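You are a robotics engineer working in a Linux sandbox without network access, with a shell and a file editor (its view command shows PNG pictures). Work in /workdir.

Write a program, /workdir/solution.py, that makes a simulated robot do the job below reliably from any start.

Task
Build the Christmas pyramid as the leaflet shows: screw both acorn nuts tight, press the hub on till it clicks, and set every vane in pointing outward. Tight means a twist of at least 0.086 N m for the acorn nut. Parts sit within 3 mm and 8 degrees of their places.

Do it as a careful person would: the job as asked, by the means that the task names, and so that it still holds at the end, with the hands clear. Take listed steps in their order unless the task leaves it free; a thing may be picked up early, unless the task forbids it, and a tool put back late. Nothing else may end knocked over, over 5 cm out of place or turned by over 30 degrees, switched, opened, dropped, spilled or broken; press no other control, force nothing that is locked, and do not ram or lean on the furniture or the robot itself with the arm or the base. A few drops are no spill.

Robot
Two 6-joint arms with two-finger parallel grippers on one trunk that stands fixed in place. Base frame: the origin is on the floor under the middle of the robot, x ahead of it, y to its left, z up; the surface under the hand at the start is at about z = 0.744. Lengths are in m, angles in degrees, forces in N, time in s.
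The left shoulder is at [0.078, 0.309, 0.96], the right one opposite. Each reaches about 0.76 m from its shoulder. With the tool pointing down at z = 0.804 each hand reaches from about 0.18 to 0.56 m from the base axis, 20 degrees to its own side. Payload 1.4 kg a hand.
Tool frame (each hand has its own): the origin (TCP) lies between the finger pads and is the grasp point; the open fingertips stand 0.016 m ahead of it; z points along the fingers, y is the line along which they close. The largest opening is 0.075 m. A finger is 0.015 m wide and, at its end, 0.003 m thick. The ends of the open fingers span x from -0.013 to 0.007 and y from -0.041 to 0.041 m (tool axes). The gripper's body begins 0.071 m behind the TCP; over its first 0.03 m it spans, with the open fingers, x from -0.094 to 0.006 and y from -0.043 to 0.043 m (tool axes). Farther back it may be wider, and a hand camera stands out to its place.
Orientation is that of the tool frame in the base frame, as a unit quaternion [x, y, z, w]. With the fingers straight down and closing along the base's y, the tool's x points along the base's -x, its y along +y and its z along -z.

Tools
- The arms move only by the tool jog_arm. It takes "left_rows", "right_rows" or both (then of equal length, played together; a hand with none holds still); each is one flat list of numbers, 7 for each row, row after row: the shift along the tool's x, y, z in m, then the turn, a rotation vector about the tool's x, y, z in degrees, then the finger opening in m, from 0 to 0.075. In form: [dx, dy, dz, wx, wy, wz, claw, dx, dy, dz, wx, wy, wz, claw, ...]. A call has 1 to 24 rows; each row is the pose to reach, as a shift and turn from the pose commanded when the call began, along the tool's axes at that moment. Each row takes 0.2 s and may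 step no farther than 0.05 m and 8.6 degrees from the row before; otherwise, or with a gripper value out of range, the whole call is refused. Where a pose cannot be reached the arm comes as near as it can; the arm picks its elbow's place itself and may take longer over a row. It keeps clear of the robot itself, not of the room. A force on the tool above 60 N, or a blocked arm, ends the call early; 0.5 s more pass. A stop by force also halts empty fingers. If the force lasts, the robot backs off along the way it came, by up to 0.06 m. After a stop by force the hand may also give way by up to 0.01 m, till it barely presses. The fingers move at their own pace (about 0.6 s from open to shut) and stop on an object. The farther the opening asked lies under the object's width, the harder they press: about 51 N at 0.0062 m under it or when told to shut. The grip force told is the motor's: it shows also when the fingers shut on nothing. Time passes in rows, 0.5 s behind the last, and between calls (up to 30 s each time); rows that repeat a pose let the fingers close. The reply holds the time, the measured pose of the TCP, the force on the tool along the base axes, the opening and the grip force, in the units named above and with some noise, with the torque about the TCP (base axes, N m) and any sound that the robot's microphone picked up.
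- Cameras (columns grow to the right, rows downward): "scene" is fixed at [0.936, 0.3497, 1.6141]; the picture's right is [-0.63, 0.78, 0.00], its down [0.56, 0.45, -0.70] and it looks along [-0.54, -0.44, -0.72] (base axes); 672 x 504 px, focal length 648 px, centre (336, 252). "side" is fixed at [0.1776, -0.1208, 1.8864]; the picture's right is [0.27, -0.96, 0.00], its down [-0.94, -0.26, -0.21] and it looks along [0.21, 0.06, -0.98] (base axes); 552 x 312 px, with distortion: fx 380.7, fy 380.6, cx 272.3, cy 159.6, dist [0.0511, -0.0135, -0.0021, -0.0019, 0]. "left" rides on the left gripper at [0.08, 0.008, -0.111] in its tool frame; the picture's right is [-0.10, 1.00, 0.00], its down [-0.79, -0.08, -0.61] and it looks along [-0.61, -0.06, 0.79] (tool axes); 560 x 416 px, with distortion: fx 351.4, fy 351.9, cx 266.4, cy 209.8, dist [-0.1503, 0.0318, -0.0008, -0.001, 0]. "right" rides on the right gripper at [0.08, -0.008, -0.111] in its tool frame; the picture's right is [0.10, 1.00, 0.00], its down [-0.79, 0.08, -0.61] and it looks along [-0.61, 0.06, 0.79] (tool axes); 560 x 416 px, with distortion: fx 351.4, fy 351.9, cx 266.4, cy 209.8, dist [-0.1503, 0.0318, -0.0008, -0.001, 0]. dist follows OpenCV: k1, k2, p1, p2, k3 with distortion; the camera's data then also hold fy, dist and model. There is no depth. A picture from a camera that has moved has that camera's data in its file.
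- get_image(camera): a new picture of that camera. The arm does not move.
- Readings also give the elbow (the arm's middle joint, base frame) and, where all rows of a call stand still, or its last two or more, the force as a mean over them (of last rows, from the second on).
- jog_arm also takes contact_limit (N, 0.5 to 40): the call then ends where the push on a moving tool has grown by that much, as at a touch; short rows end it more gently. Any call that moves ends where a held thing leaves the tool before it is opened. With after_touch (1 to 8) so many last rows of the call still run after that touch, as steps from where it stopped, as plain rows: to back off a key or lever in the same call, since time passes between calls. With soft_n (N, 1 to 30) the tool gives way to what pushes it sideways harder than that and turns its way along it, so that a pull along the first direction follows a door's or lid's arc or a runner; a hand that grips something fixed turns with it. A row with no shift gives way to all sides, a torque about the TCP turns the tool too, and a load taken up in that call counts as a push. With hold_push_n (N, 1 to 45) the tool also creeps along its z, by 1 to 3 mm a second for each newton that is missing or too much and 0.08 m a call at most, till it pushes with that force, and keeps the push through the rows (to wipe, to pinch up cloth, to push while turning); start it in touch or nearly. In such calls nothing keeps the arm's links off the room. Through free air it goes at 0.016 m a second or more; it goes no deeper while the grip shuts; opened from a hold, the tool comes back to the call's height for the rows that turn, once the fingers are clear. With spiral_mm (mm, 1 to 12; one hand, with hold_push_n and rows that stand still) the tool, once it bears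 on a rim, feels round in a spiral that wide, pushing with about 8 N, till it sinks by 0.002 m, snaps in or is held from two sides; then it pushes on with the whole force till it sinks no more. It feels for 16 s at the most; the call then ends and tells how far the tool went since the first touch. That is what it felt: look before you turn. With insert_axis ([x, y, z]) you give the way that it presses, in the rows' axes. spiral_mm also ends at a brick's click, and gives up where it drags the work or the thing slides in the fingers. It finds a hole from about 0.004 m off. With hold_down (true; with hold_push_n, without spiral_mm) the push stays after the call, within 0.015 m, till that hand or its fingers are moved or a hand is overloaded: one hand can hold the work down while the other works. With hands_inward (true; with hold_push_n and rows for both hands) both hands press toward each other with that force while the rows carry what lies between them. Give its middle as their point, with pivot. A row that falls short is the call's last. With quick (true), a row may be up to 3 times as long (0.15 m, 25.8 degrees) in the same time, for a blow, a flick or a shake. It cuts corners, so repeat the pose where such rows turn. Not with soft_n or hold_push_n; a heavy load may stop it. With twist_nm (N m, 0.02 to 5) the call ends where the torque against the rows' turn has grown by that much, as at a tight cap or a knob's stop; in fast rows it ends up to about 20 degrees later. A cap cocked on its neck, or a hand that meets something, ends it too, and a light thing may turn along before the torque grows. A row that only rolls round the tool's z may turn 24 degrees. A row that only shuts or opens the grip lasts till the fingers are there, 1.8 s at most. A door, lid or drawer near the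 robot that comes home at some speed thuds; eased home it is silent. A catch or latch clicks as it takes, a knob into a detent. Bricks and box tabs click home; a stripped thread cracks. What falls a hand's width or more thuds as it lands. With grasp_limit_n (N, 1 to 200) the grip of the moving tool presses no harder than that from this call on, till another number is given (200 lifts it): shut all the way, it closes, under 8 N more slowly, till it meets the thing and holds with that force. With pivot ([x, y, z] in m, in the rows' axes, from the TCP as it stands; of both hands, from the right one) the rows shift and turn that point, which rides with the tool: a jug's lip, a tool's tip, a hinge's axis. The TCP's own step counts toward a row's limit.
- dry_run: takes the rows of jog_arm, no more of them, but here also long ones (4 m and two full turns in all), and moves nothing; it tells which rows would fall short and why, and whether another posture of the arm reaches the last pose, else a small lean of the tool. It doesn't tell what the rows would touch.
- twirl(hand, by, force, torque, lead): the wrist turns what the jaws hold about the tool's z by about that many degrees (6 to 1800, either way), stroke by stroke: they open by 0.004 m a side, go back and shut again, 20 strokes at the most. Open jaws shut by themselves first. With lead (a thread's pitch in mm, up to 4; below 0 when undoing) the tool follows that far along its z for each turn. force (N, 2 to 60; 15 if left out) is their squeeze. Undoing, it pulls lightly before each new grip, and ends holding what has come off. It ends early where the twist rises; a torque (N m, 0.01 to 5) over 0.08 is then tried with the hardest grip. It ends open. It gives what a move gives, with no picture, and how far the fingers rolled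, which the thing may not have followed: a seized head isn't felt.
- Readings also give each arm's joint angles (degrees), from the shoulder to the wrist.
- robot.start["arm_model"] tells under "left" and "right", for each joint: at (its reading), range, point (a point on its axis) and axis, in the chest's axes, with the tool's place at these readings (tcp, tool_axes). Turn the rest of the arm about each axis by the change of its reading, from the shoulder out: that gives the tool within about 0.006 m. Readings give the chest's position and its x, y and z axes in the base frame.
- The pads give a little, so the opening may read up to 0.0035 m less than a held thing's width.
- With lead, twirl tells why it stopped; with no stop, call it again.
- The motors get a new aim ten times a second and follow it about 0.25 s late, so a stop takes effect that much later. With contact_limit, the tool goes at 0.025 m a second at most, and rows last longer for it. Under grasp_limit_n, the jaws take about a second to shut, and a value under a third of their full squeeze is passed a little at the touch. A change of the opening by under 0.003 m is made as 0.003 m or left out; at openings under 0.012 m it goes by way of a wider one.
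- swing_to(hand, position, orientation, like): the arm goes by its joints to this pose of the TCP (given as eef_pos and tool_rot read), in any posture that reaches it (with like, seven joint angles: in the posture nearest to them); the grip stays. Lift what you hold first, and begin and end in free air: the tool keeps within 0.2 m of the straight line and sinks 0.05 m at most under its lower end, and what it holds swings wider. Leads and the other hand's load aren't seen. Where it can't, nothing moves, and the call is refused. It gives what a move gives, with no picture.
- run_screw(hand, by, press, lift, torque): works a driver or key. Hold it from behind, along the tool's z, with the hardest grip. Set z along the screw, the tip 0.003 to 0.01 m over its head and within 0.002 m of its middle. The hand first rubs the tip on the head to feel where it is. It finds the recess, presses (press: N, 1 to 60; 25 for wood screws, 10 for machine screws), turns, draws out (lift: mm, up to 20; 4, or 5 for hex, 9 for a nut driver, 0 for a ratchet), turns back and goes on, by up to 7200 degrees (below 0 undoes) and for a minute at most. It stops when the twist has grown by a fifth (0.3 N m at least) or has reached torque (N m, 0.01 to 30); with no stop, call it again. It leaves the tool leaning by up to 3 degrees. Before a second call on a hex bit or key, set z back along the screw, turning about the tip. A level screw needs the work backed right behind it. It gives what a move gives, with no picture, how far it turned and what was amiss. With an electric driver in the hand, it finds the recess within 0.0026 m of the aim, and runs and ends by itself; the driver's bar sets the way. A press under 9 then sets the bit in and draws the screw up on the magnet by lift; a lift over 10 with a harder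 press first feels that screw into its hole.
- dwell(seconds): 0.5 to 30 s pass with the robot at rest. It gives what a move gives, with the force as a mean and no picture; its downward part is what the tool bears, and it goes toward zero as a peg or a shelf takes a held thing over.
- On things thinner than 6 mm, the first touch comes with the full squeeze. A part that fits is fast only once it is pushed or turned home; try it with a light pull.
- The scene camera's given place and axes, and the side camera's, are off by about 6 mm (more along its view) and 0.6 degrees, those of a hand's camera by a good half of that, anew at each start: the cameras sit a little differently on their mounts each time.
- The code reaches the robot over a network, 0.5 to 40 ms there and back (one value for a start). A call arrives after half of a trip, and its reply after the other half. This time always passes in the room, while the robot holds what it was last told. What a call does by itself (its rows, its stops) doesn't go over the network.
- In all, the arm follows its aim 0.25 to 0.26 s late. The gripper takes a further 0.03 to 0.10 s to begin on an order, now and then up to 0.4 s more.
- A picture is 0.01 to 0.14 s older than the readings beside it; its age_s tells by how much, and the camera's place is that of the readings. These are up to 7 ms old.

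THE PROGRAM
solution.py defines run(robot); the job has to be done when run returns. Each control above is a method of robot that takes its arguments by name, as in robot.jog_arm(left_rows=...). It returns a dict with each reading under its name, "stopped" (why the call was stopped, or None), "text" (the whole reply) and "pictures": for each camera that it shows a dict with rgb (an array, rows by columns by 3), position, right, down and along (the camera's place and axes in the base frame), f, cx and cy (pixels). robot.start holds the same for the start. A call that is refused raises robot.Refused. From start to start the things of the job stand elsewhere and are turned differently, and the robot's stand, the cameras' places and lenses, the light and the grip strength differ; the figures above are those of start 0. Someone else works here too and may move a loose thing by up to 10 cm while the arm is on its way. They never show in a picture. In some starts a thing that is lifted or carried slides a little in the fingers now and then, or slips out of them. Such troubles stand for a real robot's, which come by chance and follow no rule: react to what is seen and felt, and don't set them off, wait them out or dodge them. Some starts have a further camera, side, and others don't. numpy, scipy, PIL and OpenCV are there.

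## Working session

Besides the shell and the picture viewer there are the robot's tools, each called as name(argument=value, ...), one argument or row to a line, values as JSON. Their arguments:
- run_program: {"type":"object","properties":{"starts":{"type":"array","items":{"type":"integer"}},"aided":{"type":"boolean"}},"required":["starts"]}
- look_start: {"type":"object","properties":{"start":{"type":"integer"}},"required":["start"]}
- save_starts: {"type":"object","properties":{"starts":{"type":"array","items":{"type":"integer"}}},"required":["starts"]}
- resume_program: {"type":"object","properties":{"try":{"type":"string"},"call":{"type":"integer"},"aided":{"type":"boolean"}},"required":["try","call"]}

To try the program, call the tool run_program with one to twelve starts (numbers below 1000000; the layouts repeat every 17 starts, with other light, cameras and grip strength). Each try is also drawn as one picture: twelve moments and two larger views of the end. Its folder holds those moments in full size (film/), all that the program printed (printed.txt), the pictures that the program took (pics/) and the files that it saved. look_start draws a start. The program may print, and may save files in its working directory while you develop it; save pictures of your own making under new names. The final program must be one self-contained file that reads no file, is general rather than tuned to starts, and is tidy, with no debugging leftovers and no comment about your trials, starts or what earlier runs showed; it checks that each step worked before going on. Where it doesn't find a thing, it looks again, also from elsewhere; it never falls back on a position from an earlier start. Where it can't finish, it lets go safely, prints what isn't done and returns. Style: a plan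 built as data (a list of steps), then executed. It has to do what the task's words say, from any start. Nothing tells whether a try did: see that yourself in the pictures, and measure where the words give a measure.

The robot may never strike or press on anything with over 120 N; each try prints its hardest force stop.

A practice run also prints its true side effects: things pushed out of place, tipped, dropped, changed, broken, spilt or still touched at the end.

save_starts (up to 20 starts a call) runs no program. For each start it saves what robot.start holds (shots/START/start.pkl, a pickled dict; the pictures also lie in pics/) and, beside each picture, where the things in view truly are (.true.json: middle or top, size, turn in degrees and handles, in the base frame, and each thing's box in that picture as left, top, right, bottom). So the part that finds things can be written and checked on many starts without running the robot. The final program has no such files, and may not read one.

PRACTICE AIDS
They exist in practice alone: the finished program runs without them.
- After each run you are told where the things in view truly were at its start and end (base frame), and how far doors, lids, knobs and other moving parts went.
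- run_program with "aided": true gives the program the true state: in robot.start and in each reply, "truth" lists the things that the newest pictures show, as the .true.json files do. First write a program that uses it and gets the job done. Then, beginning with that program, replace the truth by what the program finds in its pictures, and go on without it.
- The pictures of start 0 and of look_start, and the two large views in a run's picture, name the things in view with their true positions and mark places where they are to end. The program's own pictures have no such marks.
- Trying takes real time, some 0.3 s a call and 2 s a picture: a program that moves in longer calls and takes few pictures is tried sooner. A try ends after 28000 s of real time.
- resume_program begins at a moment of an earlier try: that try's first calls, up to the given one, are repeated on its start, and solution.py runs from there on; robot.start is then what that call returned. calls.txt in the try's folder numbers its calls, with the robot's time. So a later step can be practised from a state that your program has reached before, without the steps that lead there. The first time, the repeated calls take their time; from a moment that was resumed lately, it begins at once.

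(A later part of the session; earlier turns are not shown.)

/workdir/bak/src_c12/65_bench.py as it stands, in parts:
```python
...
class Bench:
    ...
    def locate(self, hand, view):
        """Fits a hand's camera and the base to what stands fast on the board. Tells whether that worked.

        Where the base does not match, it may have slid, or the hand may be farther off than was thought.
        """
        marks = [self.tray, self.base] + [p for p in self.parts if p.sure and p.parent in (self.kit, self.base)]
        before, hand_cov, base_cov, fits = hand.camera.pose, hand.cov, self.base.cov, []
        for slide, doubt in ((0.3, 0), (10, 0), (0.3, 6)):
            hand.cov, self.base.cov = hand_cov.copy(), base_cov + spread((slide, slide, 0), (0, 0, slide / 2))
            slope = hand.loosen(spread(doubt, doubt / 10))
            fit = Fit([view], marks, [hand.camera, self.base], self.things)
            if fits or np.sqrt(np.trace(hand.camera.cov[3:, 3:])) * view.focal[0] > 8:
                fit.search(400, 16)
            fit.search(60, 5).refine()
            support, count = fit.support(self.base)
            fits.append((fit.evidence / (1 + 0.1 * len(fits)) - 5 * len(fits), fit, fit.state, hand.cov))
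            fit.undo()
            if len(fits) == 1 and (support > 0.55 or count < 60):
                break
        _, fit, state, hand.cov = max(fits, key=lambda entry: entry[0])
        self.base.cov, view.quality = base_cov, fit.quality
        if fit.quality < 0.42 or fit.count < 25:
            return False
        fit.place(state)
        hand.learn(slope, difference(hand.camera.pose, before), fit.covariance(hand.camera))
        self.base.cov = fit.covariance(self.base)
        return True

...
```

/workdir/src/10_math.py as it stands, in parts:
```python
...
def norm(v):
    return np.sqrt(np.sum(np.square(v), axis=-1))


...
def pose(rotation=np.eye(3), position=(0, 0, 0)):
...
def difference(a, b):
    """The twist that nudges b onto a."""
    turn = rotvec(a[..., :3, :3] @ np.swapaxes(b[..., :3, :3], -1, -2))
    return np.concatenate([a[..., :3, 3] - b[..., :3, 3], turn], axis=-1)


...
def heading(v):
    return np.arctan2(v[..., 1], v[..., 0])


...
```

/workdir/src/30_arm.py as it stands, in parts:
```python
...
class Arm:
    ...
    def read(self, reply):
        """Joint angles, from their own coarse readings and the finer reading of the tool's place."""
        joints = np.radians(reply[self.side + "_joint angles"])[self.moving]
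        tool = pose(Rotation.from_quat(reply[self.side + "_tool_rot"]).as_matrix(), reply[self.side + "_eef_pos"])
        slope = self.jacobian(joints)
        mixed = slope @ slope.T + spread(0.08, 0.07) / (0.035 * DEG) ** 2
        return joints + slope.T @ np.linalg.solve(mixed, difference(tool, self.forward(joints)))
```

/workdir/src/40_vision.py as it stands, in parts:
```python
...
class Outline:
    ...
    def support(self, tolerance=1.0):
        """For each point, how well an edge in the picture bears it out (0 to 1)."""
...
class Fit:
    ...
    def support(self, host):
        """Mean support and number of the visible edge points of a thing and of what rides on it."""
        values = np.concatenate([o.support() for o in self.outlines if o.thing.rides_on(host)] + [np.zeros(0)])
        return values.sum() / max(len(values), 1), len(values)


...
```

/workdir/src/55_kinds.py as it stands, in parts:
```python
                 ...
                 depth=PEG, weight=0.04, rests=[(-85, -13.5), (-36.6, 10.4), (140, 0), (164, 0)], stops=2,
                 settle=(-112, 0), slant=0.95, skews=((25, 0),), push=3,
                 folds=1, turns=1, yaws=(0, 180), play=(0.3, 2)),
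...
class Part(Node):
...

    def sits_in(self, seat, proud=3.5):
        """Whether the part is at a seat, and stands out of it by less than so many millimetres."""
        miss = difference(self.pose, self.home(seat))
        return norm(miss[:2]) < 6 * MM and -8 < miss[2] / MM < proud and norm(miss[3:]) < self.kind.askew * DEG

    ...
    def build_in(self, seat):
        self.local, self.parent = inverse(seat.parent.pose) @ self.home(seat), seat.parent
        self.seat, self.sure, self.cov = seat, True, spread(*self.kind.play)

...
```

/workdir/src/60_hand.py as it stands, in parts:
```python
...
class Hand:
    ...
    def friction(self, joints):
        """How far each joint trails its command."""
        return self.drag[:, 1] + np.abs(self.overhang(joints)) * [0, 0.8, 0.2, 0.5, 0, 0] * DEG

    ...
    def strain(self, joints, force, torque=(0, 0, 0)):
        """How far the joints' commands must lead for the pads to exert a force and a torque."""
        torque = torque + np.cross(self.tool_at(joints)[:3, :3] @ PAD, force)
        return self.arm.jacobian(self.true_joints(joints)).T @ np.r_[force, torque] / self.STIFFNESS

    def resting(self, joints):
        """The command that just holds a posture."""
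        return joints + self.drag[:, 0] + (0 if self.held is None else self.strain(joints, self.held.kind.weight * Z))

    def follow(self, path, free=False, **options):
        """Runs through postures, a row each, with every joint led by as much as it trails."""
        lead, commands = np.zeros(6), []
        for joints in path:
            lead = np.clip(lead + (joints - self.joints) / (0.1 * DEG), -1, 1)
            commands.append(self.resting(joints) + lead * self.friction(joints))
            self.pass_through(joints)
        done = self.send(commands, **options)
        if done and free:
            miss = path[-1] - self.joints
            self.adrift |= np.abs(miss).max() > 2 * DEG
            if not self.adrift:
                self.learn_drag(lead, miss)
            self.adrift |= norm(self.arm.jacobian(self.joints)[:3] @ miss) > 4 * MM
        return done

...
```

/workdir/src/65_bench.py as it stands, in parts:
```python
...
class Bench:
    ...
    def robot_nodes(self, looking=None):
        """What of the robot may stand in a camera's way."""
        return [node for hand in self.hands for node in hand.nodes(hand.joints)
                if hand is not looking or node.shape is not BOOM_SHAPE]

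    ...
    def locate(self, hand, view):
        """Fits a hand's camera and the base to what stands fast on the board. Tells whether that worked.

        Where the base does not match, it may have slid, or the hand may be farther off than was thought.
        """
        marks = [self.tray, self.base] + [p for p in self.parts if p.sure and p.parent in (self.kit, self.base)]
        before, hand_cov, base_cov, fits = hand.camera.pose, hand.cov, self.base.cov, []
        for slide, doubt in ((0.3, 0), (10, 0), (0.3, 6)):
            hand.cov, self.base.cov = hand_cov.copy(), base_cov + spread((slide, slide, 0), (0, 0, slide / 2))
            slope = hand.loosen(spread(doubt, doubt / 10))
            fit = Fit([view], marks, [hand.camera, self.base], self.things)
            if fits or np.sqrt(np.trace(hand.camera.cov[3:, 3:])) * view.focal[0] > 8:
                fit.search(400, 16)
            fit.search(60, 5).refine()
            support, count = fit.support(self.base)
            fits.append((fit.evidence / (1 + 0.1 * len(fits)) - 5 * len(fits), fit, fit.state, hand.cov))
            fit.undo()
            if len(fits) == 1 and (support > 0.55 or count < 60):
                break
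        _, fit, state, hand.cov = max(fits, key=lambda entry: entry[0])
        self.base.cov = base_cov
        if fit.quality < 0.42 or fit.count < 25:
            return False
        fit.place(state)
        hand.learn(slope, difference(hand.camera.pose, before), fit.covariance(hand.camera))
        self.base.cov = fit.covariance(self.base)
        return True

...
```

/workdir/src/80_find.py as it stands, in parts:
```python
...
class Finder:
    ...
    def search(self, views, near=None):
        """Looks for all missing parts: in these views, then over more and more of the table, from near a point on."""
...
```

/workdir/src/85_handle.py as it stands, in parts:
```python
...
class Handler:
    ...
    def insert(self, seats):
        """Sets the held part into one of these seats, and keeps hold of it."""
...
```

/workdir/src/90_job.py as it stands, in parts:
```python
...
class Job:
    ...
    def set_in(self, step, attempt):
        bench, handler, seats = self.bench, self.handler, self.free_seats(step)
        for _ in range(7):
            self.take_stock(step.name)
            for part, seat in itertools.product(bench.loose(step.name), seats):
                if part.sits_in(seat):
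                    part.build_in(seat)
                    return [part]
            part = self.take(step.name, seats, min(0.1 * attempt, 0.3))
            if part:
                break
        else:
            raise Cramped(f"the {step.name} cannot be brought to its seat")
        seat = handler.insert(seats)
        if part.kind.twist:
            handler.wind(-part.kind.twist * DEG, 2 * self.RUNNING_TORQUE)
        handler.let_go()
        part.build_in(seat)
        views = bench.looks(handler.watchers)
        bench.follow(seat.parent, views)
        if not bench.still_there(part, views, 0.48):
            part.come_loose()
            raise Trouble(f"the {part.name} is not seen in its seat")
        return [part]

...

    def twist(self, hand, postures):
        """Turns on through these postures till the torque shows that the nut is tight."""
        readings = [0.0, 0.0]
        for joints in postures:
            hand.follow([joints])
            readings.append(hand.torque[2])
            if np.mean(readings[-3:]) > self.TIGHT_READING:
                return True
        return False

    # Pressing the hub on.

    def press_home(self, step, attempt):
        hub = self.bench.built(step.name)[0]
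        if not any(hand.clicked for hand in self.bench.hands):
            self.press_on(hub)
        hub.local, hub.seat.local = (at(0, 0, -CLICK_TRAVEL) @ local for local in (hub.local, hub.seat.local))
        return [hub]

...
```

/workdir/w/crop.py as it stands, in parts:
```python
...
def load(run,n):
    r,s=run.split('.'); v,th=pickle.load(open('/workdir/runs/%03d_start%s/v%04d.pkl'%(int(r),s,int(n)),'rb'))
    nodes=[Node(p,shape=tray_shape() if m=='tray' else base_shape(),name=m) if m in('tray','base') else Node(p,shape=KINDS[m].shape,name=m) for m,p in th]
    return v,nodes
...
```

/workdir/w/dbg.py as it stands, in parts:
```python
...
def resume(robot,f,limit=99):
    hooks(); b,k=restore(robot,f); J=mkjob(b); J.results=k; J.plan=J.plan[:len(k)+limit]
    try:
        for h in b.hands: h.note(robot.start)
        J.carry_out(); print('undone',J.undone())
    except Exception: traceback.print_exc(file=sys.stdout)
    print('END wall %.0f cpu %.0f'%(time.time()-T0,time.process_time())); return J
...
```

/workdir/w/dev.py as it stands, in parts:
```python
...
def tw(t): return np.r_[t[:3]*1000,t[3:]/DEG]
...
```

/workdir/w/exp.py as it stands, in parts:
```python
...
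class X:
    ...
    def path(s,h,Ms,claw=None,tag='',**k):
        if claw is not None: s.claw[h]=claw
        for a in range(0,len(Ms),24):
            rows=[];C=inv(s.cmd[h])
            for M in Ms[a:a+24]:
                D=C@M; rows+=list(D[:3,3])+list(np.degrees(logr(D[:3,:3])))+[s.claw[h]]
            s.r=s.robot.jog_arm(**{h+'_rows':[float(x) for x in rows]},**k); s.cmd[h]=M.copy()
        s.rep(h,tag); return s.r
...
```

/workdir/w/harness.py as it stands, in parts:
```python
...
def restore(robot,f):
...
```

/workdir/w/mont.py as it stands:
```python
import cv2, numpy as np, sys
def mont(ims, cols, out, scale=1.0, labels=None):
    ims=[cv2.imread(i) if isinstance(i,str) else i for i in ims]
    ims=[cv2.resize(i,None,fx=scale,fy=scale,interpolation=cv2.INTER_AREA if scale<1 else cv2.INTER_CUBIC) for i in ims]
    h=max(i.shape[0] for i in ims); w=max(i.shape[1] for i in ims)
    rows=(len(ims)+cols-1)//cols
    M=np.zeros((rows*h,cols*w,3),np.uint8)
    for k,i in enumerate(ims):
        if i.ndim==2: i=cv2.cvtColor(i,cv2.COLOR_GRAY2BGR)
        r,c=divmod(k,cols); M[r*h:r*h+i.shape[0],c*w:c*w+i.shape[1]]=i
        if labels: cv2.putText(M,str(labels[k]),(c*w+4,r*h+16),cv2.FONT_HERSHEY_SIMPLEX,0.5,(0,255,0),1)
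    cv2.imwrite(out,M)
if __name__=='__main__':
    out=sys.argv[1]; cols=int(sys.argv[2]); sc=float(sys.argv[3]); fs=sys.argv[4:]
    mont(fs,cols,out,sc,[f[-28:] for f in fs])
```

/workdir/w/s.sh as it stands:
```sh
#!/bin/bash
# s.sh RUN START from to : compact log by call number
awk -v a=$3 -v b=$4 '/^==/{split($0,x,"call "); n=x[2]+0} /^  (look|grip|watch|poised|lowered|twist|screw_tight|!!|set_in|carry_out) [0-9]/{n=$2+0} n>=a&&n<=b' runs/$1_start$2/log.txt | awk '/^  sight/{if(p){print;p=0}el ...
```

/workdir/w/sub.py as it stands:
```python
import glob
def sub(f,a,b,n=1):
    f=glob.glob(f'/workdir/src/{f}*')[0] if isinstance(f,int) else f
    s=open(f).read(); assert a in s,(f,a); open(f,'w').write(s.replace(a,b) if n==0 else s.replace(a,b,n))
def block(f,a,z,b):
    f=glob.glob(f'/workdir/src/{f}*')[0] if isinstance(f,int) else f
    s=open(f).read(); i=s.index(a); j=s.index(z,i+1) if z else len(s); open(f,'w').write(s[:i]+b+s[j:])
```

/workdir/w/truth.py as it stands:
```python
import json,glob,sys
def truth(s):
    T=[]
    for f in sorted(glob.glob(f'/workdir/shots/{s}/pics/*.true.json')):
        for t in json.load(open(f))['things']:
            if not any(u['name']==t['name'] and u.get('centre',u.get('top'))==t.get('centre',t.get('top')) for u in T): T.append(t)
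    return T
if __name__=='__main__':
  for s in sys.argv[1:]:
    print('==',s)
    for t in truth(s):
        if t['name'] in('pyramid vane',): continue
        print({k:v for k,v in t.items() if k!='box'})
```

```bash
cd /workdir && cat > w/tw.py <<'EOF'
import sys,glob,re,numpy as np
for R in sys.argv[1:]:
  for d in sorted(glob.glob(f'/workdir/runs/{R}_start*')):
    t=open(d+'/log.txt').read(); S=re.split(r'^== ',t,flags=re.M)
    for i,s in enumerate(S):
        if not s.startswith('screw'): continue
        c=re.search(r'turning_hold nut (\w) pose (\d+).* lean (-?\d+)',s)
        T=lambda k:[float(re.findall(r'T \[(.*)\]',l)[0].split()[2]) for l in s.split('\n') if l.startswith('  '+k)]
        L=s.split('\n'); fr=[float(re.findall(r'T \[(.*)\]',l)[0].split()[2]) for a,l in zip(L,L[1:]) if l.startswith('  screw_tight') and '!!' not in a]
        z=re.findall(r'follow nut .*\[.* (\S+) *\]',s)
        nb=re.findall(r'base \[(.*?)\]',S[i+1])[:4] if i+1<len(S) else []
        print(d.split('start')[1],''.join(c.groups()[:2]) if c else '','lean',c and c[3],'n',len(fr),'free %.0f'%(100*np.mean(fr or [0])),'z',z[-1] if z else '','turn %.0f'%sum(float(x.split()[2]) for x in nb),'|',' '.join('%.0f'%(100*x) for x in T('twist')[:24]),len(T('twist')))
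EOF
python w/tw.py 045 042 038
```

```text
100 L9 lean 42 n 15 free 2 z 134.2 turn 0 | 9 10 11 12 11 17 15 18 8
100 R10 lean 42 n 13 free 2 z 134.3 turn 0 | 7 5 7 7 9 7 6 5 5 9 10 13 19 14 18 15
101 L13 lean 7 n 10 free 3 z 134.2 turn -0 | 11 12 11 13 18 15 16 20 8
101 R13 lean 7 n 10 free 3 z 134.3 turn -0 | 3 5 4 7 6 4 3 7 9 7 10 8 11 14 10 12 10 15 14 22 20
102 R13 lean 0 n 10 free 3 z 134.3 turn 3 | 8 11 14 15 12 11 14 16 10 19 9 11 16 15 13 7 19 12 11 12 11 11 10 12 67
102 R9 lean 42 n 16 free 4 z 134.1 turn 16 | 4 5 3 3 2 2 3 2 1 6 2 6 6 8 3 4 8 3 3 6 11 6 7 2 39
103 R9 lean 35 n 16 free 3 z 134.6 turn -0 | 5 10 11 11 9 11 17 15 17 19 10
103 R13 lean 7 n 10 free 3 z 134.4 turn -0 | 3 7 5 7 7 13 14 10 10 16 15 19 12
104 L13 lean 7 n 10 free 3 z 134.4 turn 0 | 8 11 11 12 17 17 17 7
104 R9 lean 50 n 15 free 2 z 134.1 turn 0 | 3 9 12 14 13 9 8 15 27 9
105 L13 lean 7 n 10 free 4 z 134.1 turn -0 | 12 5 9 15 16 13 15 17 17 19 10
105 R13 lean 7 n 10 free 3 z 134. turn -11 | 5 8 10 12 9 15 17 13 11 14 19 14 13 23 14
106 R10 lean 35 n 13 free 4 z 134.3 turn -0 | 9 11 10 8 11 9 12 15 15 16 7 17 16 16 20 15
106 R8 lean 35 n 17 free 3 z 134.3 turn 0 | 2 4 2 5 4 5 3 3 2 2 4 3 3 1 5 3 1 5 7 6 1 3 5 5 29
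107 L13 lean 7 n 10 free 4 z 134.3 turn -1 | 7 10 11 14 12 17 18 17 8
107 R13 lean 7 n 10 free 4 z 134.1 turn -1 | 6 3 8 10 11 12 13 16 12 15 15 17 15 22 14
108 L9 lean 58 n 14 free 4 z 135.5 turn -2 | 0 5 5 5 3 -1 5 -2 1 4 1 3 2 3 6 0 4 2 6 5 8 4 3 5 26
108 L9 lean 54 n 2 free 4 z 138.7 turn 0 | 9 10 8 4 13 9 10 7 11 13 9 13 11 15 15 16 2 -1 0 3 3 0 6 1 30
108 R8 lean 42 n 17 free 4 z 133.9 turn 0 | 4 7 10 8 8 8 8 13 15 16 12 17 10 17 14 15 20 16 18
109 R13 lean 7 n 10 free 2 z 134.2 turn -1 | -1 4 -1 6 5 5 3 1 1 3 7 1 3 2 3 4 5 2 -1 2 2 9 6 3 40
109 R13 lean 7 n 10 free 3 z 134. turn -0 | 7 10 9 9 11 14 12 17 23 9
110 L8 lean 62 n 17 free 3 z 134.1 turn -1 | 0 -1 2 2 3 3 2 5 2 2 4 0 7 7 1 2 1 3 -1 2 4 1 1 4 56
110 R10 lean 42 n 13 free 3 z 134. turn -0 | 5 3 6 5 6 10 0 11 9 16 16 14 17 16 14 14 16 26 18
111 R9 lean 28 n 15 free 3 z 134.3 turn 0 | -2 -1 6 2 -2 2 5 5 2 3 3 2 2 0 3 4 2 5 3 1 7 3 0 5 32
111 R9 lean 42 n 12 free 4 z 135. turn -1 | 3 4 0 8 4 -1 1 5 2 1 3 5 5 6 3 5 5 5 0 1 1 2 -1 3 29
73 L13 lean 7 n 10 free 4 z 134.3 turn -0 | 2 10 9 9 13 13 16 15 20 9
73 R13 lean 7 n 10 free 4 z 134.1 turn -0 | 5 5 7 10 11 12 15 16 15 16 16 17 26 13
74 L9 lean 54 n 15 free 3 z 134.3 turn 0 | -1 6 3 7 4 10 5 6 4 3 6 4 3 1 7 7 7 6 9 2 6 5 6 5 59
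74 R8 lean 35 n 16 free 3 z 134.2 turn -0 | 3 2 2 4 4 1 3 2 0 7 1 1 3 4 0 3 4 1 2 6 5 2 1 5 68
76 R8 lean 46 n 18 free 4 z 134.5 turn 0 | 0 -2 2 2 1 1 4 2 1 0 3 0 4 6 4 2 4 1 0 4 4 2 3 5 64
76 R9 lean 35 n 15 free 4 z 134.1 turn -0 | 7 4 9 5 10 7 22 23 8
81 R11 lean 14 n 12 free 3 z 134.4 turn -0 | 10 8 11 12 12 14 15 12 14 13 11 15 18 18 14
81 R13 lean 7 n 10 free 3 z 134.2 turn -2 | 3 14 8 6 11 14 15 15 23 9
86 R9 lean 35 n 15 free 3 z 134.7 turn 0 | 5 7 5 5 11 10 10 12 14 16 16 18 12
86 R13 lean 7 n 10 free 3 z 134.1 turn -5 | 7 5 12 10 6 8 7 11 10 10 8 12 12 13 10 11 8 7 10 13 13 17 11 15 37
51 R13 lean 0 n 10 free 3 z 134. turn -0 | 6 9 14 12 15 14 11 13 18 16 18 11
51 R13 lean 7 n 10 free 4 z 134.2 turn -0 | 6 9 6 10 13 14 14 10 10 11 15 16 18 17 14
53 L13 lean 7 n 10 free 4 z 134.3 turn 0 | 6 9 16 15 16 14 21 7
53 L9 lean 42 n 14 free 3 z 134.1 turn 0 | 1 0 4 4 -1 5 3 4 7 1 5 3 6 2 7 2 1 -1 5 6 4 5 3 3 86
54 L13 lean 7 n 10 free 3 z 134.4 turn 1 | 7 10 12 13 11 15 15 16 19 9
54 R13 lean 7 n 10 free 3 z 134.6 turn 0 | 0 0 2 3 2 5 5 6 7 10 11 6 14 13 11 14 20 11 20 19
55 R10 lean 35 n 13 free 2 z 134.3 turn 0 | 9 7 13 12 18 13 17 14 23 9
55 R9 lean 42 n 13 free 3 z 134.9 turn -0 | 1 2 4 2 4 0 6 3 3 1 5 0 3 6 5 4 4 1 6 8 2 -1 2 6 30
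58 R12 lean 7 n 11 free 3 z 134.1 turn 0 | 8 10 8 11 15 13 17 14 12 18 18 22 12
58 R13 lean 7 n 10 free 2 z 134. turn 0 | 7 10 8 10 11 14 17 17 13 11 7 11 11 17 16 20 16
62 L13 lean 7 n 10 free 2 z 134.4 turn -1 | 2 13 10 17 19 18 6
62 R13 lean 7 n 10 free 3 z 134.4 turn -0 | 4 7 4 6 8 6 9 4 5 12 7 9 5 7 7 10 11 10 16 17 9 12 18 23 24
63 L13 lean 7 n 10 free 4 z 134.3 turn -0 | 11 13 16 15 12 15 17 19 8
63 R13 lean 7 n 11 free 3 z 134.1 turn -0 | 3 6 7 11 12 13 14 12 12 12 21 13 13 9 8 4 6 9 6 14 16 19 17 23
65 R13 lean 7 n 10 free 3 z 134.4 turn 0 | 1 2 5 0 5 4 3 1 2 2 3 2 4 1 4 2 1 4 5 4 3 5 3 3 34
65 R13 lean 0 n 10 free 3 z 134.1 turn -0 | 5 5 6 12 9 10 12 9 13 17 18 16 12
66 L9 lean 42 n 15 free 3 z 134.4 turn -0 | 4 3 5 0 4 2 1 4 7 6 2 6 3 5 4 -1 5 2 2 3 3 4 1 1 33
66 R9 lean 42 n 15 free 3 z 134.1 turn -0 | 15 15 13 15 18 15 15 22 8
67 L13 lean 7 n 10 free 4 z 134.3 turn 0 | 11 9 13 13 15 15 13 14 15 10 17 16 17 13
67 R13 lean 7 n 10 free 3 z 134.1 turn 0 | 3 2 3 3 -2 4 2 3 5 -2 5 -1 0 2 2 4 4 1 3 5 3 -2 5 3 31
```

```bash
cd /workdir && grep -n "^== screw\|^== set in nut" runs/045_start108/log.txt | cut -c1-70; awk '/^== screw tight nut attempt 0 call 430/{f=1} /^== set in nut attempt 0/{f=0} f' runs/045_start108/log.txt | sed -E 's/ +/ /g; s/\[ /[/g; s/ \]/]/g' | awk '/twist/{printf "%s:%s:%s ", $4,$6, $NF; t=1; next} {if(t)print ""; t=0; print}' | cut -c1-600 | tail -48
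```

```text
325:== set in nut attempt 0 call 407 t 887 wall 1317 cpu 106
348:== screw tight nut attempt 0 call 430 t 939 wall 1419 cpu 110
422:== set in nut attempt 1 call 548 t 1187 wall 2002 cpu 113
427:== screw tight nut attempt 1 call 553 t 1200 wall 2015 cpu 116
479:== set in nut attempt 0 call 617 t 1286 wall 2228 cpu 118
516:== screw tight nut attempt 0 call 663 t 1413 wall 2394 cpu 147
 screw_tight 510 j6 -73.8 w 21.9 g 14.6 F [-2.8 1. -0.6] T [0.04 -0.03 0.04]
 grip 514 [0.6 -1.5 1. -0.3 0. -0.1] w 21.9 g 14.7 F [1.6 -0.2 0.7] T [-0.03 0.05 0.02]
 screw_tight 515 j6 -73.1 w 21.9 g 15.3 F [-4.1 0.6 0.] T [-0.01 0.03 0.04]
 look 518 l q 0.80 [-0.1 -0.1 -0.4 -0. 0.1 -0.] base [0.1 -0.1 0.1] 
 follow nut [0. 0. 0.1 -0. -0. -0.] [-0.1 -0.6 136.7]
 grip 520 [0.1 -1.3 1.9 -0.2 0.1 -0.2] w 21.9 g 14.1 F [-0.5 -0.7 1.2] T [-0.02 0.05 0.01]
 screw_tight 521 j6 -73.4 w 21.9 g 15.7 F [0.3 -0.7 1.3] T [-0.01 0.02 0.02]
 grip 525 [-0.1 -0.5 1.6 -0.3 0.1 0.1] w 21.9 g 15.8 F [-0.5 0.2 0.2] T [0. -0.02 0.01]
 screw_tight 526 j6 -73.5 w 21.9 g 15.5 F [-3.7 -0.9 -0.4] T [-0.01 0. 0.07]
 grip 530 [1.2 -1.4 0.7 -0.4 -0.3 0.] w 21.9 g 14.7 F [-0.9 2.1 -0.2] T [0.02 -0.01 0.]
 screw_tight 531 j6 -72.9 w 21.9 g 14.7 F [-2.8 -0.9 -0.3] T [0.01 0.01 0.03]
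 look 534 l q 0.78 [0. -0.1 0.3 -0.1 -0. 0.] base [0.1 0. 0.1] 
 follow nut [0.1 0.1 -0. -0. 0. 0.] [-0. -0.5 135.5]
 grip 536 [-0.5 -0.6 0.4 -0.1 0.3 -0.2] w 21.8 g 16.1 F [-0.1 -0.6 1.5] T [0. 0.03 0.01]
 screw_tight 537 j6 -73.2 w 21.8 g 15.8 F [-3.6 -0.3 -0.9] T [-0.01 -0.03 0.03]
 grip 541 [0.8 -0.5 -0.2 -0.2 -0.3 0.] w 21.9 g 14.4 F [-1.2 1. 0.] T [-0.01 -0.04 -0.03]
 screw_tight 542 j6 -73.3 w 21.8 g 15.0 F [-3.5 0.9 -0.1] T [0.01 0. 0.08]
screw tight nut: the nut is not between the fingers
== set in nut attempt 1 call 548 t 1187 wall 2002 cpu 113
 inspect nut [-1. 73. 141.] tilt 0
 look 551 l q 0.75 [1.3 0.8 -0.7 -0. 0.1 0.2] base [1.6 -1.5 -1.7] 
 look 553 l q 0.77 [-1.2 -0.5 -0. 0.1 -0.1 -0.1] base [0.2 -0.3 -0.2] 
 examine 0.70 nut [3. 72. 141.] tilt 1
== screw tight nut attempt 1 call 553 t 1200 wall 2015 cpu 116
 choose turning_hold nut L pose 9 grip 0 yaw 150 lean 54 cost 6.5
 look 555 l q 0.77 [-0. -0.4 0.2 0. 0. -0.1] base [0.1 0.2 0.1] 
 follow nut [0. 0. 0. -0. -0. -0.] [0. 0. 139.6]
 grip 559 [-1.9 1.7 0.9 0.3 0.2 0.2] w 21.9 g 13.9 F [-1.3 1.7 -0.2] T [-0.01 -0.03 0.]
 screw_tight 560 j6 -68.9 w 21.9 g 13.5 F [-3.1 -1.2 -0.9] T [0.01 -0.04 0.07]
 look 563 l q 0.76 [0.3 0.1 0.6 -0. -0.1 -0.] base [-0.4 0. 0.3] 
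 follow nut [-0. 0. -0. 0. 0. -0.] [-0. 0. 139.2]
 grip 565 [-0.3 -1. 1.3 -0.4 -0.3 0.4] w 21.9 g 13.1 F [-0.4 0.7 0.9] T [0. -0.04 0.02]
 !! 566 jog_arm ['stopped in row 8 (left hand): the torque grew by the amount asked; the commanded pose is now the measured one']
 screw_tight 566 j6 10.7 w 21.9 g 13.7 F [-0.2 -0.6 -0.6] T [-0.04 0.01 0.]
 look 570 l q 0.76 [-0. 0.1 0.6 0.1 -0.1 0.] base [0.5 0.2 0.3] 
 follow nut [0. -0. -0. -0. -0. -0.] [0. 0. 139.1]
 grip 572 [-0.4 0.4 4.5 -0.2 -0.2 0.3] w 21.4 g 30.8 F [-0.2 0.4 -0.2] T [0.01 0.02 0.]
74.8:21.4:0.09] 71.9:21.4:0.1] 68.5:21.4:0.08] 65.4:21.4:0.04] 62.6:21.3:0.13] 60.1:21.1:0.09] 57.0:21.1:0.1] 54.7:21.1:0.07] 51.9:21.1:0.11] 48.9:21.0:0.13] 46.4:21.0:0.09] 44.4:21.0:0.13] 42.2:21.0:0.11] 40.0:21.0:0.15] 37.8:20.8:0.15] 35.6:20.6:0.16] 33.0:19.5:0.02] 
 !! 590 jog_arm ['stopped in row 1 (left hand): the held thing left the tool; the commanded pose is now the measured one']
31.1:0.0:-0.01] 29.3:0.0:0.] 27.5:0.0:0.03] 25.7:0.0:0.03] 23.7:0.0:0.] 22.3:0.0:0.06] 20.4:0.0:0.01] 18.8:0.0:0.05] 17.3:0.0:0.07] 
 screw_tight 599 j6 -68.4 w 0.0 g 38.5 F [-3.4 -0.6 0.4] T [0.02 -0.03 0.01]
 grip 604 [-1.2 -0.3 -2. 0.1 0.1 0.1] w 21.9 g 14.5 F [-2.5 1.6 0.4] T [-0.02 0.01 0.04]
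 !! 605 jog_arm ['stopped in row 2 (left hand): the torque grew by the amount asked; the commanded pose is now the measured one']
 screw_tight 605 j6 74.2 w 21.9 g 14.3 F [-1.4 1.4 -0.7] T [-0.03 0.02 0.]
 look 609 l q 0.78 [-0.1 -0.4 -0.7 -0.1 0. 0.] base [-1.9 1.7 1.4] 
 follow nut [-0. 0. -0. 0. -0. -0.] [0. 0. 138.7]
 grip 611 [-0. -0.2 3.9 -0.3 -0.2 0.2] w 21.4 g 31.4 F [-0.4 -0.3 0.6] T [0.02 -0.02 0.01]
77.0:21.4:0.06] 74.7:21.4:0.16] 71.4:21.4:0.16] 68.2:21.4:0.21] 
```

```bash
cd /workdir && cat > w/e124.py <<'EOF'
from sub import *
sub(60,'''    def follow(self, path, free=False, **options):
        """Runs through postures, a row each, with every joint led by as much as it trails."""''','''    def follow(self, path, free=False, push=0, **options):
        """Runs through postures, a row each, with every joint led by as much as it trails, and perhaps pushing down."""''')
sub(60,"commands.append(self.resting(joints) + lead * self.friction(joints))","commands.append(self.resting(joints) + lead * self.friction(joints) + self.strain(joints, -push * Z))")
block(90,"    def twist(self","    # Pressing the hub",'''    def twist(self, hand, postures):
        """Turns on through these postures till the torque shows that the nut is tight.

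        The longer the nut resists, the harder the hand bears down on it, so that the loose base does not turn along.
        """
        readings = [0.0, 0.0]
        for joints in postures:
            hand.follow([joints], push=min(4 + sum(reading > 0.09 for reading in readings), 16))
            readings.append(hand.torque[2])
            if np.mean(readings[-3:]) > self.TIGHT_READING:
                break
        hand.follow([hand.joints])
        return np.mean(readings[-3:]) > self.TIGHT_READING

''')
sub(90,"""                if part.sits_in(seat):
                    part.build_in(seat)
""","""                if part.sits_in(seat):
                    if part.kind.twist:
                        seat.local = at(0, 0, -THREAD_LENGTH / 2) @ seat.local
                    part.build_in(seat)
""")
EOF
cd w && python e124.py; cd ..; grep -n "^== set in vane\|^== check" runs/045_start111/log.txt | cut -c1-50; grep -n "sits\|SITS\|still_there vane\|lowered" runs/045_start111/log.txt | tail -32 | sed -E 's/ +/ /g' | cut -c1-110
```

```text
311:== check pyramid attempt 0 call 379 t 852 wall
583:== set in vane attempt 0 call 761 t 1612 wall 
606:== set in vane attempt 0 call 790 t 1666 wall 
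629:== set in vane attempt 0 call 817 t 1719 wall 
659:== set in vane attempt 0 call 854 t 1798 wall 
689:== set in vane attempt 0 call 892 t 1870 wall 
719:== set in vane attempt 1 call 931 t 1966 wall 
742:== set in vane attempt 0 call 957 t 2015 wall 
772:== check pyramid attempt 0 call 994 t 2100 wal
353: lowered 438 True [ 0.4 -0. -0.6 0. -0.1 -0.1] w 21.7 g 16.1 F [ 0.4 -0.1 3.4] T [-0.02 0.05 0.03]
359: sits [ 0.2 0.6 0.6 1.5 -1.7 -0. ]
465: lowered 600 True [-2.2 1.9 -1.7 0.3 0.5 0.1] w 21.7 g 16.5 F [-1.7 -0.1 0.4] T [-0.07 -0.06 -0.01]
471: sits [ 0.7 -0.3 0.8 -0.3 -1.7 -0. ]
566: lowered 743 True [ 0.2 0.2 -1.4 0.1 0.1 0. ] w 53.2 g 26.2 F [ 0. -0.4 7.4] T [ 0.06 -0.02 0.02]
572: sits [ 1. 0.4 0.8 0.3 -0.6 0. ]
595: lowered 784 True [-1. -0.3 -1.2 -0. 0.1 -0. ] w 6.1 g 32.6 F [-0.4 0.3 1.5] T [-0.01 0.03 0. ]
601: sits [ 0.9 -1. 0.7 -1.9 -1.9 0.2]
605: still_there vane q 0.73 294 [-0.3 -0.3 0.4 -0.1 0.2 -0. ] 0.77/119 0.66/175
618: lowered 811 True [ 0.2 1. -2.8 0.3 -0.2 -0. ] w 6.1 g 32.8 F [-0.4 -0.2 3.1] T [ 0. 0.03 -0.02]
624: sits [-0.2 0.5 0.4 1.1 -1.1 0.2]
628: still_there vane q 0.79 250 [-0.6 -0.1 0.8 -0.2 0.3 -0. ] 0.65/79 0.82/171
648: lowered 848 True [-2.2 -0.4 -1.7 -0.1 0.5 0. ] w 6.1 g 31.5 F [0.1 1.2 1.6] T [-0.01 0.02 0.03]
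654: sits [ 0.6 -0.6 0.2 -1.1 -1.3 0.3]
658: still_there vane q 0.74 302 [ 0.1 -0.4 0.2 -0.2 0.1 -0. ] 0.71/118 0.71/184
678: lowered 886 True [-1.6 -0.6 -2.5 -0. 0.2 -0. ] w 6.1 g 39.2 F [0.4 0.2 1.5] T [ 0.02 -0.02 0.01]
684: sits [ 0.7 -0.5 -0.1 -0.9 -1.9 -0.9]
688: still_there vane q 0.75 306 [ 0.3 -0.1 0. -0.1 -0. -0. ] 0.74/122 0.72/184
714: lowered 928 True [-0.7 0.2 0.1 0. 0.2 0.1] w 6.1 g 44.0 F [ 0.7 -0.7 3.3] T [0.04 0. 0. ]
718: sits [-2.4 0.3 1. 0.5 0. -0.1]
731: lowered 951 True [ 3.7 1. 0.6 0.3 -1. 0.1] w 6.1 g 32.2 F [ 1.1 -0.1 3.3] T [-0.02 0.08 -0.03]
737: sits [ 0.7 1.1 -0.4 1. -0.8 -1.4]
741: still_there vane q 0.76 293 [-0.2 -0.2 0.2 0.2 0. -0. ] 0.76/114 0.73/179
761: lowered 988 True [-0.4 0.1 -3.6 0. 0.1 -0.1] w 6.1 g 34.0 F [2. 0.5 2.9] T [-0.02 0.02 0.02]
767: sits [ 0.6 0.5 -1.2 0.1 -0. 0.3]
771: still_there vane q 0.80 307 [ 0. -0.2 -0.2 -0.2 0.3 0. ] 0.62/83 0.83/224
777: still_there vane q 0.72 172 [ 1.3 0.3 3. -4.6 0.1 0.1] 0.68/93 0.74/79
778: still_there vane q 0.75 191 [0.1 0.1 1.1 0.4 0.7 0.1] 0.65/72 0.73/119
779: still_there vane q 0.80 233 [-0.1 -0.1 0.2 -0.2 0.1 -0.1] 0.79/128 0.77/105
780: still_there vane q 0.66 252 [ 0.1 -0.5 0.7 -0.4 -0.4 -0.2] 0.58/112 0.71/140
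781: still_there vane q 0.80 167 [ 0.4 -0.1 -0.1 -0. -0.3 0.1] 0.79/64 0.81/103
782: still_there vane q 0.81 191 [ 0.2 -0.2 -0.1 -0. 0.1 -0. ] 0.78/97 0.80/94
```

```bash
cd /workdir && cat > w/ckz.py <<'EOF'
import sys,glob,re,numpy as np,collections
np.set_printoptions(suppress=True,precision=1,linewidth=200)
D=collections.defaultdict(list)
for R in sys.argv[1:]:
  for d in sorted(glob.glob(f'/workdir/runs/{R}_start*')):
    t=open(d+'/log.txt').read(); S=re.split(r'^== ',t,flags=re.M)
    for s in S:
        m=re.findall(r'still_there ([a-z ]+) q (\S+) (\d+) \[(.*?)\]',s)
        if not s.startswith('check'): m=[x for x in m[-1:] if x[0] in s.split('\n')[0] and s.strip().split('\n')[-1].startswith(('  still_there','set in'))]
        for n,q,c,v in m:
            v=np.array(v.split(),float)
            if int(c)>=20:
                D[s[:5],n].append([norm for norm in (np.hypot(*v[:2]),v[2],np.linalg.norm(v[3:]))])
                if v[2]>1.7 or np.linalg.norm(v[3:])>3.5: print(d[-12:],s.split('\n')[0][:40],n,q,c,v)
for k,v in sorted(D.items()): v=np.array(v); print(k,len(v),'z',np.percentile(v[:,1],[0,5,50,95,99,100]),'xy',np.percentile(v[:,0],[50,95,100]),'ang',np.percentile(v[:,2],[50,95,100]))
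EOF
python w/ckz.py 045 042 038; X='rummage\|still_there [tas]\| look' W=120 bash w/s.sh 045 108 1024 1062 | head -30
```

```text
045_start105 set in carousel attempt 0 call 26 t 70 w carousel 0.16 488 [ 0.2  0.4 -1.3 -4.3  2.2  1.2]
045_start106 set in tea light attempt 0 call 225 t 49 tea light 0.20 139 [-1.2 -1.7  0.2  0.4 -5.8 -1.1]
045_start106 set in tea light attempt 1 call 230 t 51 tea light 0.30 140 [ 1.7  0.9  2.   0.1  2.1 -0.1]
045_start108 check pyramid attempt 0 call 1024 t 2161 vane 0.86 242 [-0.8  0.6  4.2 -1.8  2.1 -0.6]
045_start111 check pyramid attempt 0 call 994 t 2100  vane 0.72 172 [ 1.3  0.3  3.  -4.6  0.1  0.1]
/038_start51 set in vane attempt 0 call 754 t 1630 wa vane 0.77 253 [-0.4  0.8  1.8  1.1  0.4 -0. ]
/038_start54 set in carousel attempt 0 call 26 t 70 w carousel 0.22 501 [ 2.3  0.8 -1.1 -3.   1.1  2. ]
/038_start56 set in carousel attempt 0 call 26 t 71 w carousel 0.18 488 [ 1.1  5.7 -0.5 -4.   2.2  0.2]
/038_start62 set in carousel attempt 1 call 43 t 117  carousel 0.71 703 [-0.1 -0.1  0.1 -0.  -0.  -5.3]
('check', 'angel') 53 z [-0.6 -0.4  0.1  0.4  0.4  0.5] xy [0.4 1.  1.1] ang [0.5 1.1 1.7]
('check', 'spruce') 53 z [-0.7 -0.4  0.1  0.4  0.5  0.6] xy [0.3 0.7 1.4] ang [0.4 0.8 1.1]
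('check', 'tea light') 209 z [-1.7 -1.  -0.4  0.2  0.5  0.5] xy [0.5 1.1 1.3] ang [0.5 1.  1.3]
('check', 'vane') 161 z [-0.2  0.   0.3  0.6  2.   4.2] xy [0.3 0.8 1.3] ang [0.4 1.1 4.6]
('set i', 'angel') 30 z [-1.4 -0.4 -0.1  0.1  0.1  0.1] xy [0.2 0.5 0.7] ang [0.5 1.  1.3]
('set i', 'beam') 27 z [-1.  -0.5 -0.3  0.1  0.2  0.2] xy [0.4 0.8 1. ] ang [0.6 1.2 1.3]
('set i', 'carousel') 34 z [-1.3 -0.7  0.2  0.6  0.6  0.6] xy [0.2 1.7 5.8] ang [0.3 4.7 5.3]
('set i', 'hub') 28 z [-0.4 -0.4  0.8  1.4  1.4  1.4] xy [0.4 1.1 1.5] ang [0.7 1.3 1.4]
('set i', 'nut') 55 z [-0.4 -0.2  0.2  0.6  0.7  0.7] xy [0.3 0.8 3. ] ang [0.5 1.7 2. ]
('set i', 'pillar') 55 z [-0.2 -0.1  0.1  0.3  0.3  0.4] xy [0.2 0.7 1.2] ang [0.1 0.4 0.5]
('set i', 'spruce') 32 z [-0.5 -0.3  0.   0.1  0.2  0.2] xy [0.2 0.4 0.4] ang [0.3 0.9 1.3]
('set i', 'tea light') 120 z [-1.6 -1.1 -0.6  0.   0.3  2. ] xy [0.5 1.1 3.1] ang [0.8 2.  5.9]
('set i', 'vane') 159 z [-0.3  0.   0.5  1.2  1.6  1.8] xy [0.3 0.8 1.6] ang [0.4 1.2 2.3]
 follow hub [0.2 0.7 0.2 -0.2 0.1 0] [-1. 0.1 147.4]
 still_there vane q 0.73 326 [0.2 -0.6 0.1 -0.1 -1.3 -1.4] 0.75/112 0.73/214
== check pyramid attempt 0 call 1024 t 2161
 follow carousel [0.5 -0.5 0.1 -0.1 0 2.1] [0.3 -0.2 21.2]
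 follow hub [0.6 -0.3 0.4 0.9 0.1 -1.3] [-0.4 -0.2 147.8]
 still_there vane q 0.82 198 [0 -0.2 0.4 0.1 0.3 -0.1] 0.76/108 0.83/90
 still_there vane q 0.80 204 [-0.3 -0.2 0 -0.3 -0.1 0] 0.78/117 0.82/87
 still_there vane q 0.72 207 [0 -0.2 0.7 0.5 -0.1 -0.1] 0.70/90 0.70/117
 still_there vane q 0.85 250 [0 -0.1 0.2 -0.1 0.2 0] 0.82/145 0.80/105
 still_there vane q 0.86 242 [-0.8 0.6 4.2 -1.8 2.1 -0.6] 0.83/98 0.86/144
 SITS NOT [0.2 -1. 4.4 -1.4 -5.9 -0.4]
check pyramid: a vane is not seen in its seat
== set in vane attempt 1 call 1031 t 2180
 inspect vane [-15. -11. 173.] tilt 4
 examine 0.81 vane [-15. -11. 177.] tilt 6
 SITS NOT [0.1 0.2 4.5 1.2 -5.4 0]
 choose take vane R pose 0 grip 1 yaw 180 lean 46 cost 2.5
 pick vane q 0.80 247 [-1.4 -0.8 0.4 -0.5 -0.5 -0.3]
 grip 1041 [-0.9 -0.3 -0.9 0 0.1 0.1] w 6.2
 watch 1044 2 angle 78 dist 335
 follow hub [-0.6 0 -0.7 -0.9 -0.2 0.7] [-1. -0.2 147.1]
 sight vane q 0.81 303 [0.4 0.4 0 -0.4 0 -0.2] 0.69/95 0.83/208
 poised 1050 [0.7 0 0.4 0.1 -0.1 0]
 lowered 1054 True [0.9 -0.3 0.3 0.1 -0.2 -0.1] w 6.2
 follow hub [-0.4 -0.8 0.2 0.6 -0.3 0] [-1.4 -1. 147.2]
 sight vane q 0.84 299 [0.2 0 -0.1 0.2 0.1 -0.2] 0.84/89 0.83/210
 sits [-0.8 0.1 0.6 0.1 -0.9 0.1]
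 follow hub [0.8 1. 0.1 0.5 -0.1 0] [-0.7 0 147.4]
 still_there vane q 0.85 373 [0 0.1 0.2 -0.1 0.1 0] 0.81/122 0.86/251
== check pyramid attempt 1 call 1060 t 2229
```

```bash
cd /workdir && sed -n 247,290p src/40_vision.py && cat > w/e125.py <<'EOF'
from sub import *
sub(55,"def sits_in(self, seat, proud=3.5):","def sits_in(self, seat, proud=2.3):")
sub(90,"                if part.sits_in(seat):\n","                if part.sits_in(seat, 1.5):\n")
sub(55,"slant=0.95, skews=((25, 0),), push=3,","slant=0.95, skews=((25, 0),), push=3, askew=5.5,")
sub(65,"for slide, doubt in ((0.3, 0), (10, 0), (0.3, 6)):","for slide, doubt in ((0.3, 0), (10, 0), (0.3, 6), (30, 0), (50, 0)):")
sub(65,"""            support, count = fit.support(self.base)
""","""            support, count = fit.support(self.base)
            settled |= support > 0.55 or count < 60
""")
sub(65,"            if len(fits) == 1 and (support > 0.55 or count < 60):","            if settled and len(fits) != 2:")
sub(65,"before, hand_cov, base_cov, fits = hand.camera.pose, hand.cov, self.base.cov, []","before, hand_cov, base_cov, fits, settled = hand.camera.pose, hand.cov, self.base.cov, [], False")
EOF
cd w; python e125.py; cat t63.py
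```

```text
    def place(self, state):
        self.state = state
        for node, prior, twist in zip(self.free, self.priors, (self.roots @ state).reshape(-1, 6)):
            node.local = nudged(prior, twist)

    def undo(self):
        self.place(0 * self.state)

    def trace(self):
        outlines = (Outline(view, thing, self.blockers) for view in self.views for thing in self.things)
        self.outlines = [outline for outline in outlines if len(outline.points) > 2]
        return bool(self.outlines)

    def search(self, tries=60, width=6.0):
        """Coarse stage: pulls many starts onto the nearest edges and keeps the best."""
        if not self.trace():
            return self
        rng = np.random.default_rng(0)
        states = self.state + rng.normal(size=(tries, len(self.state))) * np.linspace(0, 1.7, tries)[:, None] ** 0.5
        stride = 1 + sum(len(outline.points) for outline in self.outlines) // 400
        groups = []
        for outline in self.outlines:
            pixels, normals, motion = (a[::stride] for a in outline.projected(self.free))
            groups.append((outline.view, pixels, normals, motion @ self.roots, outline.view.bins(heading(normals))))
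        slopes = np.vstack([np.einsum("ni,nik->nk", group[2], group[3]) for group in groups])
        for sigma in np.r_[np.geomspace(width, 1.2, 8), 1.2]:
            gaps, weights = [], []
            for view, pixels, normals, motion, bins in groups:
                moved = pixels + np.moveaxis(motion @ (states - self.state).T, 2, 0)
                cell = np.clip(np.round(moved).astype(int), 0, view.size - 1)
                edge = view.nearest[bins, cell[..., 1], cell[..., 0]]
                offset = view.edge_pixel[edge] - moved
                gaps.append(np.sum(offset * normals, axis=2))
                miss = (0.7 * gaps[-1] ** 2 + 0.3 * np.sum(offset ** 2, axis=2)) / sigma ** 2
                weights.append(view.edge_weight[edge] / (1 + miss / 3) ** 2)
            gaps, weights = np.hstack(gaps), np.hstack(weights)
            scores = weights.sum(axis=1) * stride - 0.6 * np.sum(states ** 2, axis=1)
            weights = weights * stride / (sigma * self.EDGE_SIGMA) ** 2
            matrices = (slopes.T * weights[:, None]) @ slopes + np.eye(len(self.state))
            states = states + np.linalg.solve(matrices, ((weights * gaps) @ slopes - states)[..., None])[..., 0]
        self.place(states[np.argmax(scores)])
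        return self

    def refine(self, widths=(1.5, 0.9)):
import sys; A=sys.argv[1:]; sys.argv=sys.argv[:1]
from mock import *
def insp(s,p):
    p.sure=True; R=p.pose; r=np.arctan2(R[2,1],R[2,2])/DEG
    if abs(r+112)<3: p.local=s.bench.landed(p.shape,shift(p.position)@spin(heading(R[:3,0]))@tilted(p.kind.rests[0]))
    out.append('r%.0f'%r); return []
Finder.inspect=insp
for f in [f for a in A for f in glob.glob('../runs/041_start%s/fnd_*.pkl'%a)]:
    b,_=restore(None,f[8:]); part=b.parts[-1]
    J=mkjob(b); M=REAL[0]=Mock(b); M.J=J; out.clear(); t=time.process_time(); L=b.loose; b.loose=lambda n:[part] if n==part.name else L(n)
    try:
        if part.name=='vane':
            c=b.loose('carousel')[0]; c.build_in(Node(at(0,0,21),parent=b.base)); b.loose('hub')[0].build_in(Node(at(0,0,146),parent=c))
        J.set_in([s for s in J.plan if s.name==part.name][0],0); r='ok'
    except Trouble as e: r=str(e)
    print(f[17:],r,'%.0f'%(time.process_time()-t),*out)
```

```bash
cd /workdir/w; export OMP_NUM_THREADS=1 OPENBLAS_NUM_THREADS=1; cat > t73.py <<'EOF'
from harness import *
for ck,n in ((606,606),(613,613)):
    b,k=restore(None,f'045_start102/ck_{ck}.pkl')
    v=pickle.load(open(f'/workdir/runs/045_start102/v{n:04d}.pkl','rb'))[0]
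    h=min(b.hands,key=lambda h:norm(h.camera.position-v.camera.position)); print(norm(h.camera.position-v.camera.position))
    v.hand,v.camera,v.blockers=h,h.camera,b.robot_nodes(h)
    for i in range(3):
        t=time.time(); r=b.locate(h,v); print(r,tw(difference(b.base.local,np.eye(4))),b.base.position,heading(b.base.pose[:3,0])/DEG,time.time()-t)
EOF
python t73.py
```

```text
0.0
True [ 72.99 -43.42  -0.     0.     0.    19.3 ] [ 0.5  -0.22  0.76] 13.3544313479029 2.6594021320343018
True [ 80.49 -58.29  -0.     0.     0.    16.6 ] [ 0.51 -0.23  0.76] 10.660455335527226 2.514336109161377
True [ 80.45 -58.35  -0.     0.     0.    16.6 ] [ 0.51 -0.23  0.76] 10.66179366973446 2.5985753536224365
0.0
False [ 0.68 11.39 -0.    0.    0.    5.07] [ 0.44 -0.16  0.76] -0.8761281380785453 1.9726576805114746
False [ 0.68 11.39 -0.    0.    0.    5.07] [ 0.44 -0.16  0.76] -0.8761281380785453 1.9592695236206055
False [ 0.68 11.39 -0.    0.    0.    5.07] [ 0.44 -0.16  0.76] -0.8761281380785453 1.8792760372161865
```

```bash
cd /workdir && cp bak/src_c12/65_bench.py src/65_bench.py && cd w && python - <<'EOF'
from sub import *
sub(65,"self.base.cov, view.quality = base_cov, fit.quality","self.base.cov = base_cov")
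sub(60,"with every joint led by as much as it trails, and perhaps pushing down.","with every joint led by as much as it trails. May push down as well.")
EOF
cd .. && cat > solution.py <<'EOF'
import sys; sys.path.insert(0,'/workdir/w')
import dbg
def run(robot): dbg.resume(robot,'045_start102/ck_382.pkl',3)
EOF
awk 'length>120{print FILENAME": "FNR": "$0}' src/*.py
```

```text
(no output)
```

resume_program(
  try="045_start102",
  call=382,
)

```text
start 102: the program ran to its end; ended at 1378 s after 236 calls; force stops 0; side effects: none; picture: runs/046_start102/film.png
truly, at the start (base frame, m): carousel with spindle middle [0.526, 0.007, 0.835], turned -171.0 degrees; turned angel middle [0.485, 0.249, 0.769], turned -110.0 degrees; turned spruce middle [0.336, 0.182, 0.781], turned 5.0 degrees; turned pillar middle [0.557, 0.122, 0.829], turned -96.0 degrees; turned pillar middle [0.563, 0.182, 0.829], turned -96.0 degrees; cross beam middle [0.28, -0.152, 0.769], turned -96.0 degrees; pyramid vane middle [0.472, -0.351, 0.782], turned -6.0 degrees; pyramid vane middle [0.464, -0.431, 0.782], turned -6.0 degrees; pyramid vane middle [0.456, -0.511, 0.782], turned -6.0 degrees; pyramid vane middle [0.322, -0.337, 0.782], turned -6.0 degrees; pyramid vane middle [0.314, -0.416, 0.782], turned -6.0 degrees; pyramid vane middle [0.307, -0.496, 0.782], turned -6.0 degrees; wax tea light middle [0.341, 0.044, 0.764], turned 177.0 degrees; wax tea light middle [0.269, 0.07, 0.76], turned -146.0 degrees; wax tea light middle [0.332, 0.135, 0.764], turned -96.0 degrees; wax tea light middle [0.336, 0.26, 0.759], turned -126.0 degrees
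truly, at the end (base frame, m): carousel with spindle middle [0.442, -0.166, 0.856], turned 84.0 degrees; turned angel middle [0.411, -0.163, 0.805], turned -41.0 degrees; turned spruce middle [0.473, -0.169, 0.805], turned -102.0 degrees; turned pillar middle [0.435, -0.24, 0.833], turned -99.0 degrees; turned pillar middle [0.45, -0.093, 0.833], turned -100.0 degrees; cross beam middle [0.443, -0.167, 0.891], turned 84.0 degrees; pyramid vane middle [0.472, -0.351, 0.782], turned -6.0 degrees; pyramid vane middle [0.464, -0.431, 0.782], turned -6.0 degrees; pyramid vane middle [0.456, -0.511, 0.782], turned -6.0 degrees; pyramid vane middle [0.322, -0.337, 0.782], turned -6.0 degrees; pyramid vane middle [0.314, -0.416, 0.782], turned -6.0 degrees; pyramid vane middle [0.307, -0.496, 0.782], turned -6.0 degrees; wax tea light middle [0.513, -0.122, 0.776], turned 174.0 degrees; wax tea light middle [0.502, -0.224, 0.776], turned 72.0 degrees; wax tea light middle [0.372, -0.21, 0.776], turned 30.0 degrees; wax tea light middle [0.382, -0.108, 0.776], turned 160.0 degrees
```

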